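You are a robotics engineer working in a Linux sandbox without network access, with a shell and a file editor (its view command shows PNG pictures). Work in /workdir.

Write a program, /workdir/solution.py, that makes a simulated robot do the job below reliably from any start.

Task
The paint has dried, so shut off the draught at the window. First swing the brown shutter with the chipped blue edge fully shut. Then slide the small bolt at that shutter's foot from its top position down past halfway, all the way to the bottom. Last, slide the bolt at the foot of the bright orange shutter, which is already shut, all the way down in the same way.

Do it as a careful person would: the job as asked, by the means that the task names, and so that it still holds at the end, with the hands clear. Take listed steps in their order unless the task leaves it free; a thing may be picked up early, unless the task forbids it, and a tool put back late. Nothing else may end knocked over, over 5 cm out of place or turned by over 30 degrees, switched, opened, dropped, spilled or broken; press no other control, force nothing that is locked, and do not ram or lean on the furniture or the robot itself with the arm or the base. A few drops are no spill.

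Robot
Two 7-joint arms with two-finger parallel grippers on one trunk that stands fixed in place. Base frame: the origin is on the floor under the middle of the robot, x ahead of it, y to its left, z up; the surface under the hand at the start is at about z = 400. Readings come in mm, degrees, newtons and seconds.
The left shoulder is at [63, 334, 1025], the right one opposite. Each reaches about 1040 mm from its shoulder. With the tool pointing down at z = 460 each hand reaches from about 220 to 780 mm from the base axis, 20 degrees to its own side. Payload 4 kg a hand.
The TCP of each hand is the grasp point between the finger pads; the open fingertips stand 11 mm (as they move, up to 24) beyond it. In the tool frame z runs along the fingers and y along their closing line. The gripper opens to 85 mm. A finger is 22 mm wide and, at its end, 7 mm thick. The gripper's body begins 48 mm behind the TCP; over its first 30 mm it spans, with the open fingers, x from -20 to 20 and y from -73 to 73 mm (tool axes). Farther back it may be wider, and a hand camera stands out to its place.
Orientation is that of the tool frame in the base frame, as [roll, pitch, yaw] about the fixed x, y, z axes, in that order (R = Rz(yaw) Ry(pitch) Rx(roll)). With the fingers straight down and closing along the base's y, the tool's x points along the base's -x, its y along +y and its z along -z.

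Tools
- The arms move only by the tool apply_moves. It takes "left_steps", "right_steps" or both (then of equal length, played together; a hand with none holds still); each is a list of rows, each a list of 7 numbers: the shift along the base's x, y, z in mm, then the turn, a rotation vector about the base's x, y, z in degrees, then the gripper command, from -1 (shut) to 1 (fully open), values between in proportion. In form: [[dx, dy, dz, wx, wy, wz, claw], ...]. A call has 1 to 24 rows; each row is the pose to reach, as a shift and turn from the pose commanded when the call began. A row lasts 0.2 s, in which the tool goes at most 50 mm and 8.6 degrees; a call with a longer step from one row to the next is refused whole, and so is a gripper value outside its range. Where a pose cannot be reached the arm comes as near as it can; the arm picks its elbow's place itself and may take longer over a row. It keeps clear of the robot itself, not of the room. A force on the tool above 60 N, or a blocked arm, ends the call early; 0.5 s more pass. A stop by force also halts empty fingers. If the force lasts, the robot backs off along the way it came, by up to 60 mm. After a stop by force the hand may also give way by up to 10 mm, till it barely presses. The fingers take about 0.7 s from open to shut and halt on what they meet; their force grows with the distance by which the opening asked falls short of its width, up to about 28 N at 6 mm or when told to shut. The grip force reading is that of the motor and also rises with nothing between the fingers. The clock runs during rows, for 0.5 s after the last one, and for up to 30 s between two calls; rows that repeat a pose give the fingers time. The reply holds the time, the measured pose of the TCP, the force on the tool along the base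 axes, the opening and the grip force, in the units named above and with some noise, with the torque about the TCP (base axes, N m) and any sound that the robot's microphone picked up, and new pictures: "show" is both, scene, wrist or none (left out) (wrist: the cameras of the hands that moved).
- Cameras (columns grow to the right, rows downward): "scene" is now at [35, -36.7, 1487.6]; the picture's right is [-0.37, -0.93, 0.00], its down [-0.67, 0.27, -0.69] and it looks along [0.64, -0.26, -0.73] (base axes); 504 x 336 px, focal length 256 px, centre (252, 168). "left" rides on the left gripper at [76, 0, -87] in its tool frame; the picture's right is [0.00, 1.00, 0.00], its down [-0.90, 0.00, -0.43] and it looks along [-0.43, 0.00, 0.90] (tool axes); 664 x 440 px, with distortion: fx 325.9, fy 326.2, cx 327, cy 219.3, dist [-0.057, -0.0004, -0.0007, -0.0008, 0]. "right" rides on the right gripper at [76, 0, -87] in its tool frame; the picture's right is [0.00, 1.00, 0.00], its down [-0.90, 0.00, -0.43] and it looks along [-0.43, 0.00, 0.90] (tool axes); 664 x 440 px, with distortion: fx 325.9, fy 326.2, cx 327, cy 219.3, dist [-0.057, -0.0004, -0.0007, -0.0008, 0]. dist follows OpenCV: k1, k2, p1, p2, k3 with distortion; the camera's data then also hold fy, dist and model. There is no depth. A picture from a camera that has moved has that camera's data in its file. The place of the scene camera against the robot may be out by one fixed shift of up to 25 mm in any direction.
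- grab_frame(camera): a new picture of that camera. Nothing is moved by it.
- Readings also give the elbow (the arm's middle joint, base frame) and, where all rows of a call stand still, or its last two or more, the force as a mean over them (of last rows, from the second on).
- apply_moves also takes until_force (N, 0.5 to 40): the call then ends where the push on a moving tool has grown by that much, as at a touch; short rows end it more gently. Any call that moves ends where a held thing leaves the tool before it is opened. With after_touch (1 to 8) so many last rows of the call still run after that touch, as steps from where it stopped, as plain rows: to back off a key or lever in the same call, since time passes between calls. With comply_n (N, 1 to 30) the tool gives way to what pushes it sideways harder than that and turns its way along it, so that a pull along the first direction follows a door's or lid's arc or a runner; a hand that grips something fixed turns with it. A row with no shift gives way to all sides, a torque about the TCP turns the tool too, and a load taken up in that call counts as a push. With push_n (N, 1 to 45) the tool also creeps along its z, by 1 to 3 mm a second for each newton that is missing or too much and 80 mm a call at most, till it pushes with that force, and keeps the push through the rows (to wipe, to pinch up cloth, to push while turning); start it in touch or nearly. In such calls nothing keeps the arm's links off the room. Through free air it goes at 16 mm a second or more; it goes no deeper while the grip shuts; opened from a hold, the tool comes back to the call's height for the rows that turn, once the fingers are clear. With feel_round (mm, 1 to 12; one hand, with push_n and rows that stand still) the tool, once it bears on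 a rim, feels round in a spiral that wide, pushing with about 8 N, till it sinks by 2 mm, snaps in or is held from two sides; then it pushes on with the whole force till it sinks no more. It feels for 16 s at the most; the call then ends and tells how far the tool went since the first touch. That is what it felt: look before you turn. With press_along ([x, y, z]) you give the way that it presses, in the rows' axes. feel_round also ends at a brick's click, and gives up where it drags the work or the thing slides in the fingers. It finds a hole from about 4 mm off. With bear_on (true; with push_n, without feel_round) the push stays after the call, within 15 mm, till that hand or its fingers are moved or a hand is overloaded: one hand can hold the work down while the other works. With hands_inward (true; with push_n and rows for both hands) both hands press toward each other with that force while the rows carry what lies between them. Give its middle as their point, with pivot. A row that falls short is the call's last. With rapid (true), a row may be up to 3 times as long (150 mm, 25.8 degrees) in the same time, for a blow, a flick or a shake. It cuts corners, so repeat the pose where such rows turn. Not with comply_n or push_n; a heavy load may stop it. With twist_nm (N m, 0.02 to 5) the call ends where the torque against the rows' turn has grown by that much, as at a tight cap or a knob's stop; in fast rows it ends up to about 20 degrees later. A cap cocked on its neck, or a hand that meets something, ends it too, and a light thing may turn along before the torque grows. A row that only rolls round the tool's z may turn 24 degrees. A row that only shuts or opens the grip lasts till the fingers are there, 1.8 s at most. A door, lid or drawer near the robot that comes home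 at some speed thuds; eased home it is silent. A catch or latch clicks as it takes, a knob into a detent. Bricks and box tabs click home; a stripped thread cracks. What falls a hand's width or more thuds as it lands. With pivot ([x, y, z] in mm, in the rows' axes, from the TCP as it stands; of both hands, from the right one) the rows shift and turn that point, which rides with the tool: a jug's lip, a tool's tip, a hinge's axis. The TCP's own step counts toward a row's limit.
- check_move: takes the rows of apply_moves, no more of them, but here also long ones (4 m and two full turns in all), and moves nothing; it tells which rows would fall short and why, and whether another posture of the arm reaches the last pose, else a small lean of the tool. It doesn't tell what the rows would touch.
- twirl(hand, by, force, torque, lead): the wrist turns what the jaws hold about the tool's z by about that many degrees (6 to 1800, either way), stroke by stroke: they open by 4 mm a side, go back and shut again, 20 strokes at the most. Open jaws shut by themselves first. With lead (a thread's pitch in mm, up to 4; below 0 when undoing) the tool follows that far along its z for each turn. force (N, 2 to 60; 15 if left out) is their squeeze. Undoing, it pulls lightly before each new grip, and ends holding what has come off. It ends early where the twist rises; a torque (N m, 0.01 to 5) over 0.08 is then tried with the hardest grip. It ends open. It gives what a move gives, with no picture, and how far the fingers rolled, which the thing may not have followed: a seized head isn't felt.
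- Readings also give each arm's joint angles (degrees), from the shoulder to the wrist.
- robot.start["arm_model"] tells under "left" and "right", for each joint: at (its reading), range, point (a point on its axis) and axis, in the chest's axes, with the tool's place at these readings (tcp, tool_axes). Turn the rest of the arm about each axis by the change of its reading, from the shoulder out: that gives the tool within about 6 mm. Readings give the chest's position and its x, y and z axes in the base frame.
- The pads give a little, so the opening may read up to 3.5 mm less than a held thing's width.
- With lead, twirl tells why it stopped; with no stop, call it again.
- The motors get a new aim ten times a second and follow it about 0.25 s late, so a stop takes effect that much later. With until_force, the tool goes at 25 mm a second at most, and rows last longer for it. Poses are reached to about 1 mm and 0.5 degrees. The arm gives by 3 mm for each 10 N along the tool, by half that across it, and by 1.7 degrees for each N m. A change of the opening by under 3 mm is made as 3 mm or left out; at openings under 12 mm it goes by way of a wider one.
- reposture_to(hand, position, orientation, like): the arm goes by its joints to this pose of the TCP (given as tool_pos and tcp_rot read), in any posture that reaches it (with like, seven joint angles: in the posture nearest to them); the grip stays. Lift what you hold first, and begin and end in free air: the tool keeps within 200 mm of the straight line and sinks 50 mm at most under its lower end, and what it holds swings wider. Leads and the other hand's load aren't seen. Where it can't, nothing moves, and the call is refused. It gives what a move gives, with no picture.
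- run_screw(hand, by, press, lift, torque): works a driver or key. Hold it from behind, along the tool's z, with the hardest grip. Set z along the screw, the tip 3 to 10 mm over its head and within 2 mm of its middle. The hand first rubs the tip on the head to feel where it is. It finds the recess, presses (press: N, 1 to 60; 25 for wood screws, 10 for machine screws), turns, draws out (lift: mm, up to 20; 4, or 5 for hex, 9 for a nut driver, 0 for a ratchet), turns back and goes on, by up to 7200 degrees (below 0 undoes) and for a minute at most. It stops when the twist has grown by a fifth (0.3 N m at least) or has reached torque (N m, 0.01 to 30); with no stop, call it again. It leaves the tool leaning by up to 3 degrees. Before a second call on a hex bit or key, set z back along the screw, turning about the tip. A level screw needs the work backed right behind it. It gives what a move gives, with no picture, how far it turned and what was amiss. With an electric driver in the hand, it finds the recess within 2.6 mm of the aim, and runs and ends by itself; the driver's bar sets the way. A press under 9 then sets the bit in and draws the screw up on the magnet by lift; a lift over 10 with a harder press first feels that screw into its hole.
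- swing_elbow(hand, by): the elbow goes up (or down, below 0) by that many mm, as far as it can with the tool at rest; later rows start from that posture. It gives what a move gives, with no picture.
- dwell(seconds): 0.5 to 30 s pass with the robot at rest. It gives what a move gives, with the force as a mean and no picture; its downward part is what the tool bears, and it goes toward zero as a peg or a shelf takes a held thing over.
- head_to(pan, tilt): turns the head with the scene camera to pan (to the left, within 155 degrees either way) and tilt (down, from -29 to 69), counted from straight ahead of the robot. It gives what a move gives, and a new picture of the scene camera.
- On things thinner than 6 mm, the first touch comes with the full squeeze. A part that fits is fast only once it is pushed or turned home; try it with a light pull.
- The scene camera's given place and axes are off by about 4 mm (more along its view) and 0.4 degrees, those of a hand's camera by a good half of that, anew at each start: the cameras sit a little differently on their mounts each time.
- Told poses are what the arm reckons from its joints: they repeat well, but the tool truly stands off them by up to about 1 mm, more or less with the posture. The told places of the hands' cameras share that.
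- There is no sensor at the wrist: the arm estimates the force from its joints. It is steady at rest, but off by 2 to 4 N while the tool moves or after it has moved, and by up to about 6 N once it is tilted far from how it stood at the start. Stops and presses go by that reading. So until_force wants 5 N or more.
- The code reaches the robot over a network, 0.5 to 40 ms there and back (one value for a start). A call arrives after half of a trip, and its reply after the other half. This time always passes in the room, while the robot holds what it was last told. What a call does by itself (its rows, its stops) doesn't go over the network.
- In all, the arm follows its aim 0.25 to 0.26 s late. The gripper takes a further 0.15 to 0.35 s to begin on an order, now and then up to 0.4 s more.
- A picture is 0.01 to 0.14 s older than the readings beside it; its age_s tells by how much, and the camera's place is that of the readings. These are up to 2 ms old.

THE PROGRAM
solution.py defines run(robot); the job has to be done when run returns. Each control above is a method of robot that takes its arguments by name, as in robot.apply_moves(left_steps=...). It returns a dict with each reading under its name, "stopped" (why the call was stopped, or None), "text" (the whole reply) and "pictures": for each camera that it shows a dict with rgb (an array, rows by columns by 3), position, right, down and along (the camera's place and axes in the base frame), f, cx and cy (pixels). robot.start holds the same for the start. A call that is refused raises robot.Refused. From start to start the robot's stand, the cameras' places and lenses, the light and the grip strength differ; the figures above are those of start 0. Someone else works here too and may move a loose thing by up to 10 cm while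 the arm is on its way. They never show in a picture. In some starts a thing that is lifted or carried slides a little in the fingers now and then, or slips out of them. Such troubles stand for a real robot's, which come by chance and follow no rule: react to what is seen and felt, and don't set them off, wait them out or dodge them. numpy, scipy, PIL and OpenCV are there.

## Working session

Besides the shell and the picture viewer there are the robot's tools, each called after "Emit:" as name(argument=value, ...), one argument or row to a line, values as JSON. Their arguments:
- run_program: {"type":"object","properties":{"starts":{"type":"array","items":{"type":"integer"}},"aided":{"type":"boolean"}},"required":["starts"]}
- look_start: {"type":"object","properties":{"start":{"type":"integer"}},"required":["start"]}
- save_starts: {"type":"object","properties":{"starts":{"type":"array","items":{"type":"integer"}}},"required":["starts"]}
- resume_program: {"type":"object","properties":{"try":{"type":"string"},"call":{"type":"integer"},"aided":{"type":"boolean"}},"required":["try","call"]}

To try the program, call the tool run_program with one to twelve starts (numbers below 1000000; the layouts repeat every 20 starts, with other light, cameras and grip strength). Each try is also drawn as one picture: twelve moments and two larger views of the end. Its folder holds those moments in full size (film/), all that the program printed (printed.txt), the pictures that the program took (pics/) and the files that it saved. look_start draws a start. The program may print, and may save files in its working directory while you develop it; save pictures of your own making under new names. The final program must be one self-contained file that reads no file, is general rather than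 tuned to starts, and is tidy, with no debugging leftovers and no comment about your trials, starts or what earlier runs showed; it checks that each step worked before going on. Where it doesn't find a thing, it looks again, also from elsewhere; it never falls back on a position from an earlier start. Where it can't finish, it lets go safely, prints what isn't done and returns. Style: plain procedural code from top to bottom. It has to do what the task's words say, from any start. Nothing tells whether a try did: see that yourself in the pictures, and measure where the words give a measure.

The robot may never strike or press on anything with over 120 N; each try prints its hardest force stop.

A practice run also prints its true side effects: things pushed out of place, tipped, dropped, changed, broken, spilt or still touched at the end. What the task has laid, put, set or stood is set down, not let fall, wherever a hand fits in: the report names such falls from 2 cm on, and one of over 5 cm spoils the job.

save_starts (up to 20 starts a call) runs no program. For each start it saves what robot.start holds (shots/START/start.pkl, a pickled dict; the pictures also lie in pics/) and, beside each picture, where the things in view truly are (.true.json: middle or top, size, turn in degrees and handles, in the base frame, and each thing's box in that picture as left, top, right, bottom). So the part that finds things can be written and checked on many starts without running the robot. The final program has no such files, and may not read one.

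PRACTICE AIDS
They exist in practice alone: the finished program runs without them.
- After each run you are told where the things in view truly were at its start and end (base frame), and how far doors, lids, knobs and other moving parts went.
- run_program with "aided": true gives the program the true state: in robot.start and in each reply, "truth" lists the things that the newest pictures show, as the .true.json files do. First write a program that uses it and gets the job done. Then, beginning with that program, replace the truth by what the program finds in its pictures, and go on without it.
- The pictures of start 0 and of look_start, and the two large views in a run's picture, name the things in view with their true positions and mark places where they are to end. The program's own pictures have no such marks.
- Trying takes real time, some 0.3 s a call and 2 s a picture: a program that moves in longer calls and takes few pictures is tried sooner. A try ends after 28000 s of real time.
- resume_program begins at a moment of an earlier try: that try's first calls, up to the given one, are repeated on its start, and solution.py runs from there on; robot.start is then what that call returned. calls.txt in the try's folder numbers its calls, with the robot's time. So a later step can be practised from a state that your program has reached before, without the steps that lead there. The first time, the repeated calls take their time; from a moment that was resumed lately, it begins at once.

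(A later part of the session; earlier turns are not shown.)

Emit:
run_program(
  starts=[7717,13529,46981,128444,274058,391636,540273,667792,819315,976120],
)

```text
start 7717: the program ran to its end; ended at 225 s after 121 calls; force stops 0; side effects: none; picture: runs/023_start7717/film.png
truly, at the start (base frame, mm): brown shutter middle [782.0, 391.0, 1291.0], turned to 14.3 degrees (shut 0.0, open 72.0); brown shutter foot bolt middle [610.0, 443.0, 803.0], slid to 0.0 (shut 25.0, open 0.0); orange shutter foot bolt middle [332.0, 790.0, 803.0], slid to 0.0 (shut 25.0, open 0.0); orange shutter middle [471.0, 709.0, 1292.0], turned to 0.0 degrees (shut 0.0, open 100.0)
truly, at the end (base frame, mm): brown shutter middle [806.0, 428.0, 1291.0], turned to -0.0 degrees (shut 0.0, open 72.0); brown shutter foot bolt middle [653.0, 522.0, 778.0], slid to 25.0 (shut 25.0, open 0.0); orange shutter foot bolt middle [332.0, 790.0, 778.0], slid to 25.0 (shut 25.0, open 0.0); orange shutter middle [471.0, 709.0, 1292.0], turned to -0.0 degrees (shut 0.0, open 100.0); dull red shutter middle [147.0, 980.0, 1291.0], turned to 0.0 degrees (shut 0.0, open 100.0)
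truly, parts that move: brown shutter turns from 0 (shut) to 72 (open) degrees: 14.3 at the start, -0 to 14.3 on the way, -0 at the end; brown shutter foot bolt slides from 25 (shut) to 0 (open) mm: 0 at the start, 0 to 25 on the way, 25 at the end; orange shutter foot bolt slides from 25 (shut) to 0 (open) mm: 0 at the start, 0 to 25 on the way, 25 at the end; orange shutter turns from 0 (shut) to 100 (open) degrees: 0 at the start, 0 to 0 on the way, -0 at the end; dull red shutter turns from 0 (shut) to 100 (open) degrees: 0 at the start, 0 to 0 on the way, 0 at the end; bristles turns from 0 (shut) to 28 (open) degrees: 0.2 at the start, 0.2 to 0.2 on the way, 0.2 at the end
Done: shut the brown shutter
Done: slide its bolt down
Done: slide the orange shutter's bolt down

start 13529: the program ran to its end; ended at 209 s after 120 calls; force stops 0; side effects: none; picture: runs/023_start13529/film.png
truly, at the start (base frame, mm): brown shutter middle [779.0, -221.0, 1291.0], turned to 14.3 degrees (shut 0.0, open 72.0); brown shutter foot bolt middle [690.0, -64.0, 803.0], slid to 0.0 (shut 25.0, open 0.0); orange shutter foot bolt middle [727.0, 379.0, 803.0], slid to 0.0 (shut 25.0, open 0.0)
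truly, at the end (base frame, mm): brown shutter middle [822.0, -210.0, 1291.0], turned to -0.0 degrees (shut 0.0, open 72.0); orange shutter foot bolt middle [727.0, 379.0, 778.0], slid to 25.0 (shut 25.0, open 0.0)
truly, parts that move: brown shutter turns from 0 (shut) to 72 (open) degrees: 14.3 at the start, -0 to 14.3 on the way, -0 at the end; brown shutter foot bolt slides from 25 (shut) to 0 (open) mm: 0 at the start, 0 to 25 on the way, 25 at the end; orange shutter foot bolt slides from 25 (shut) to 0 (open) mm: 0 at the start, 0 to 25 on the way, 25 at the end; bristles turns from 0 (shut) to 28 (open) degrees: 0.2 at the start, 0.2 to 0.2 on the way, 0.2 at the end
Done: shut the brown shutter
Done: slide its bolt down
Done: slide the orange shutter's bolt down

start 46981: the program ran to its end; ended at 206 s after 117 calls; force stops 0; side effects: none; picture: runs/023_start46981/film.png
truly, at the start (base frame, mm): brown shutter middle [716.0, -385.0, 1291.0], turned to 14.3 degrees (shut 0.0, open 72.0); brown shutter foot bolt middle [663.0, -213.0, 803.0], slid to 0.0 (shut 25.0, open 0.0); orange shutter foot bolt middle [795.0, 211.0, 803.0], slid to 0.0 (shut 25.0, open 0.0)
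truly, at the end (base frame, mm): brown shutter middle [760.0, -385.0, 1291.0], turned to -0.0 degrees (shut 0.0, open 72.0); orange shutter foot bolt middle [795.0, 211.0, 778.0], slid to 25.0 (shut 25.0, open 0.0)
truly, parts that move: brown shutter turns from 0 (shut) to 72 (open) degrees: 14.3 at the start, -0 to 14.3 on the way, -0 at the end; brown shutter foot bolt slides from 25 (shut) to 0 (open) mm: 0 at the start, 0 to 25 on the way, 25 at the end; orange shutter foot bolt slides from 25 (shut) to 0 (open) mm: 0 at the start, 0 to 25 on the way, 25 at the end; bristles turns from 0 (shut) to 28 (open) degrees: 0.2 at the start, 0.2 to 0.2 on the way, 0.2 at the end
Done: shut the brown shutter
Done: slide its bolt down
Done: slide the orange shutter's bolt down

start 128444: the program ran to its end; ended at 213 s after 124 calls; force stops 0; side effects: none; picture: runs/023_start128444/film.png
truly, at the start (base frame, mm): brown shutter middle [769.0, -462.0, 1291.0], turned to 14.3 degrees (shut 0.0, open 72.0); brown shutter foot bolt middle [719.0, -290.0, 803.0], slid to 0.0 (shut 25.0, open 0.0); orange shutter foot bolt middle [857.0, 133.0, 803.0], slid to 0.0 (shut 25.0, open 0.0); orange shutter middle [865.0, -27.0, 1292.0], turned to 0.0 degrees (shut 0.0, open 100.0)
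truly, at the end (base frame, mm): brown shutter middle [814.0, -462.0, 1291.0], turned to -0.0 degrees (shut 0.0, open 72.0); orange shutter foot bolt middle [857.0, 133.0, 778.0], slid to 25.0 (shut 25.0, open 0.0)
truly, parts that move: brown shutter turns from 0 (shut) to 72 (open) degrees: 14.3 at the start, -0 to 14.3 on the way, -0 at the end; brown shutter foot bolt slides from 25 (shut) to 0 (open) mm: 0 at the start, 0 to 25 on the way, 25 at the end; orange shutter foot bolt slides from 25 (shut) to 0 (open) mm: 0 at the start, 0 to 25 on the way, 25 at the end; orange shutter turns from 0 (shut) to 100 (open) degrees: 0 at the start, 0 to 0 on the way, 0 at the end; bristles turns from 0 (shut) to 28 (open) degrees: 0.2 at the start, 0.2 to 0.2 on the way, 0.2 at the end
Done: shut the brown shutter
Done: slide its bolt down
Done: slide the orange shutter's bolt down

start 274058: the program ran to its end; ended at 200 s after 121 calls; force stops 0; side effects: none; picture: runs/023_start274058/film.png
truly, at the start (base frame, mm): brown shutter middle [830.0, -246.0, 1291.0], turned to 14.3 degrees (shut 0.0, open 72.0); brown shutter foot bolt middle [742.0, -89.0, 803.0], slid to 0.0 (shut 25.0, open 0.0); orange shutter foot bolt middle [781.0, 353.0, 803.0], slid to 0.0 (shut 25.0, open 0.0)
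truly, at the end (base frame, mm): brown shutter middle [873.0, -236.0, 1291.0], turned to -0.0 degrees (shut 0.0, open 72.0); orange shutter foot bolt middle [781.0, 353.0, 778.0], slid to 25.0 (shut 25.0, open 0.0)
truly, parts that move: brown shutter turns from 0 (shut) to 72 (open) degrees: 14.3 at the start, -0 to 14.3 on the way, -0 at the end; brown shutter foot bolt slides from 25 (shut) to 0 (open) mm: 0 at the start, 0 to 25 on the way, 25 at the end; orange shutter foot bolt slides from 25 (shut) to 0 (open) mm: 0 at the start, 0 to 25 on the way, 25 at the end; bristles turns from 0 (shut) to 28 (open) degrees: 0.2 at the start, 0.2 to 0.2 on the way, 0.2 at the end
Done: shut the brown shutter
Done: slide its bolt down
Done: slide the orange shutter's bolt down

start 391636: the program ran to its end; ended at 213 s after 124 calls; force stops 0; side effects: none; picture: runs/023_start391636/film.png
truly, at the start (base frame, mm): brown shutter middle [778.0, -428.0, 1291.0], turned to 14.3 degrees (shut 0.0, open 72.0); brown shutter foot bolt middle [727.0, -256.0, 803.0], slid to 0.0 (shut 25.0, open 0.0); orange shutter foot bolt middle [861.0, 167.0, 803.0], slid to 0.0 (shut 25.0, open 0.0)
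truly, at the end (base frame, mm): brown shutter middle [823.0, -428.0, 1291.0], turned to -0.0 degrees (shut 0.0, open 72.0); brown shutter foot bolt middle [815.0, -248.0, 778.0], slid to 25.0 (shut 25.0, open 0.0); orange shutter foot bolt middle [861.0, 167.0, 778.0], slid to 25.0 (shut 25.0, open 0.0)
truly, parts that move: brown shutter turns from 0 (shut) to 72 (open) degrees: 14.3 at the start, -0 to 14.3 on the way, -0 at the end; brown shutter foot bolt slides from 25 (shut) to 0 (open) mm: 0 at the start, 0 to 25 on the way, 25 at the end; orange shutter foot bolt slides from 25 (shut) to 0 (open) mm: 0 at the start, 0 to 25 on the way, 25 at the end; bristles turns from 0 (shut) to 28 (open) degrees: 0.2 at the start, 0.2 to 0.2 on the way, 0.2 at the end
Done: shut the brown shutter
Done: slide its bolt down
Done: slide the orange shutter's bolt down

start 540273: the program ran to its end; ended at 211 s after 123 calls; force stops 0; side effects: none; picture: runs/023_start540273/film.png
truly, at the start (base frame, mm): brown shutter middle [755.0, -354.0, 1291.0], turned to 14.3 degrees (shut 0.0, open 72.0); brown shutter foot bolt middle [685.0, -189.0, 803.0], slid to 0.0 (shut 25.0, open 0.0); orange shutter foot bolt middle [774.0, 247.0, 803.0], slid to 0.0 (shut 25.0, open 0.0)
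truly, at the end (base frame, mm): brown shutter middle [799.0, -349.0, 1291.0], turned to -0.0 degrees (shut 0.0, open 72.0); orange shutter foot bolt middle [774.0, 247.0, 778.0], slid to 25.0 (shut 25.0, open 0.0)
truly, parts that move: brown shutter turns from 0 (shut) to 72 (open) degrees: 14.3 at the start, -0 to 14.3 on the way, -0 at the end; brown shutter foot bolt slides from 25 (shut) to 0 (open) mm: 0 at the start, 0 to 25 on the way, 25 at the end; orange shutter foot bolt slides from 25 (shut) to 0 (open) mm: 0 at the start, 0 to 25 on the way, 25 at the end; bristles turns from 0 (shut) to 28 (open) degrees: 0.2 at the start, 0.2 to 0.2 on the way, 0.2 at the end
Done: shut the brown shutter
Done: slide its bolt down
Done: slide the orange shutter's bolt down

start 667792: the program ran to its end; ended at 210 s after 119 calls; force stops 0; side effects: none; picture: runs/023_start667792/film.png
truly, at the start (base frame, mm): brown shutter middle [779.0, -212.0, 1291.0], turned to 14.3 degrees (shut 0.0, open 72.0); brown shutter foot bolt middle [691.0, -55.0, 803.0], slid to 0.0 (shut 25.0, open 0.0); orange shutter foot bolt middle [731.0, 387.0, 803.0], slid to 0.0 (shut 25.0, open 0.0); orange shutter middle [775.0, 233.0, 1292.0], turned to 0.0 degrees (shut 0.0, open 100.0)
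truly, at the end (base frame, mm): brown shutter middle [822.0, -202.0, 1291.0], turned to -0.0 degrees (shut 0.0, open 72.0); brown shutter foot bolt middle [776.0, -28.0, 778.0], slid to 25.0 (shut 25.0, open 0.0); orange shutter foot bolt middle [731.0, 387.0, 778.0], slid to 25.0 (shut 25.0, open 0.0)
truly, parts that move: brown shutter turns from 0 (shut) to 72 (open) degrees: 14.3 at the start, -0 to 14.3 on the way, -0 at the end; brown shutter foot bolt slides from 25 (shut) to 0 (open) mm: 0 at the start, 0 to 25 on the way, 25 at the end; orange shutter foot bolt slides from 25 (shut) to 0 (open) mm: 0 at the start, 0 to 25 on the way, 25 at the end; orange shutter turns from 0 (shut) to 100 (open) degrees: 0 at the start, 0 to 0 on the way, 0 at the end; bristles turns from 0 (shut) to 28 (open) degrees: 0.2 at the start, 0.2 to 0.2 on the way, 0.2 at the end
Done: shut the brown shutter
Done: slide its bolt down
Done: slide the orange shutter's bolt down

start 819315: the program ran to its end; ended at 212 s after 122 calls; force stops 0; side effects: none; picture: runs/023_start819315/film.png
truly, at the start (base frame, mm): brown shutter middle [802.0, -329.0, 1291.0], turned to 14.3 degrees (shut 0.0, open 72.0); brown shutter foot bolt middle [725.0, -166.0, 803.0], slid to 0.0 (shut 25.0, open 0.0); orange shutter foot bolt middle [793.0, 273.0, 803.0], slid to 0.0 (shut 25.0, open 0.0)
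truly, at the end (base frame, mm): brown shutter middle [846.0, -321.0, 1291.0], turned to -0.0 degrees (shut 0.0, open 72.0); orange shutter foot bolt middle [793.0, 273.0, 778.0], slid to 25.0 (shut 25.0, open 0.0)
truly, parts that move: brown shutter turns from 0 (shut) to 72 (open) degrees: 14.3 at the start, -0 to 14.3 on the way, -0 at the end; brown shutter foot bolt slides from 25 (shut) to 0 (open) mm: 0 at the start, 0 to 25 on the way, 25 at the end; orange shutter foot bolt slides from 25 (shut) to 0 (open) mm: 0 at the start, 0 to 25 on the way, 25 at the end; bristles turns from 0 (shut) to 28 (open) degrees: 0.2 at the start, 0.2 to 0.2 on the way, 0.2 at the end
Done: shut the brown shutter
Done: slide its bolt down
Done: slide the orange shutter's bolt down

start 976120: the program ran to its end; ended at 215 s after 123 calls; force stops 0; side effects: none; picture: runs/023_start976120/film.png
truly, at the start (base frame, mm): brown shutter middle [768.0, -421.0, 1291.0], turned to 14.3 degrees (shut 0.0, open 72.0); brown shutter foot bolt middle [709.0, -251.0, 803.0], slid to 0.0 (shut 25.0, open 0.0); orange shutter foot bolt middle [824.0, 178.0, 803.0], slid to 0.0 (shut 25.0, open 0.0)
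truly, at the end (base frame, mm): brown shutter middle [813.0, -418.0, 1291.0], turned to -0.0 degrees (shut 0.0, open 72.0); orange shutter foot bolt middle [824.0, 178.0, 778.0], slid to 25.0 (shut 25.0, open 0.0)
truly, parts that move: brown shutter turns from 0 (shut) to 72 (open) degrees: 14.3 at the start, -0 to 14.3 on the way, -0 at the end; brown shutter foot bolt slides from 25 (shut) to 0 (open) mm: 0 at the start, 0 to 25 on the way, 25 at the end; orange shutter foot bolt slides from 25 (shut) to 0 (open) mm: 0 at the start, 0 to 25 on the way, 25 at the end; bristles turns from 0 (shut) to 28 (open) degrees: 0.2 at the start, 0.2 to 0.2 on the way, 0.2 at the end
Done: shut the brown shutter
Done: slide its bolt down
Done: slide the orange shutter's bolt down
```

```bash
cd /workdir && md5sum solution.py dev/main.py
```

```text
f3135df43bafa348c93448425fbf84f1  solution.py
f3135df43bafa348c93448425fbf84f1  dev/main.py
```

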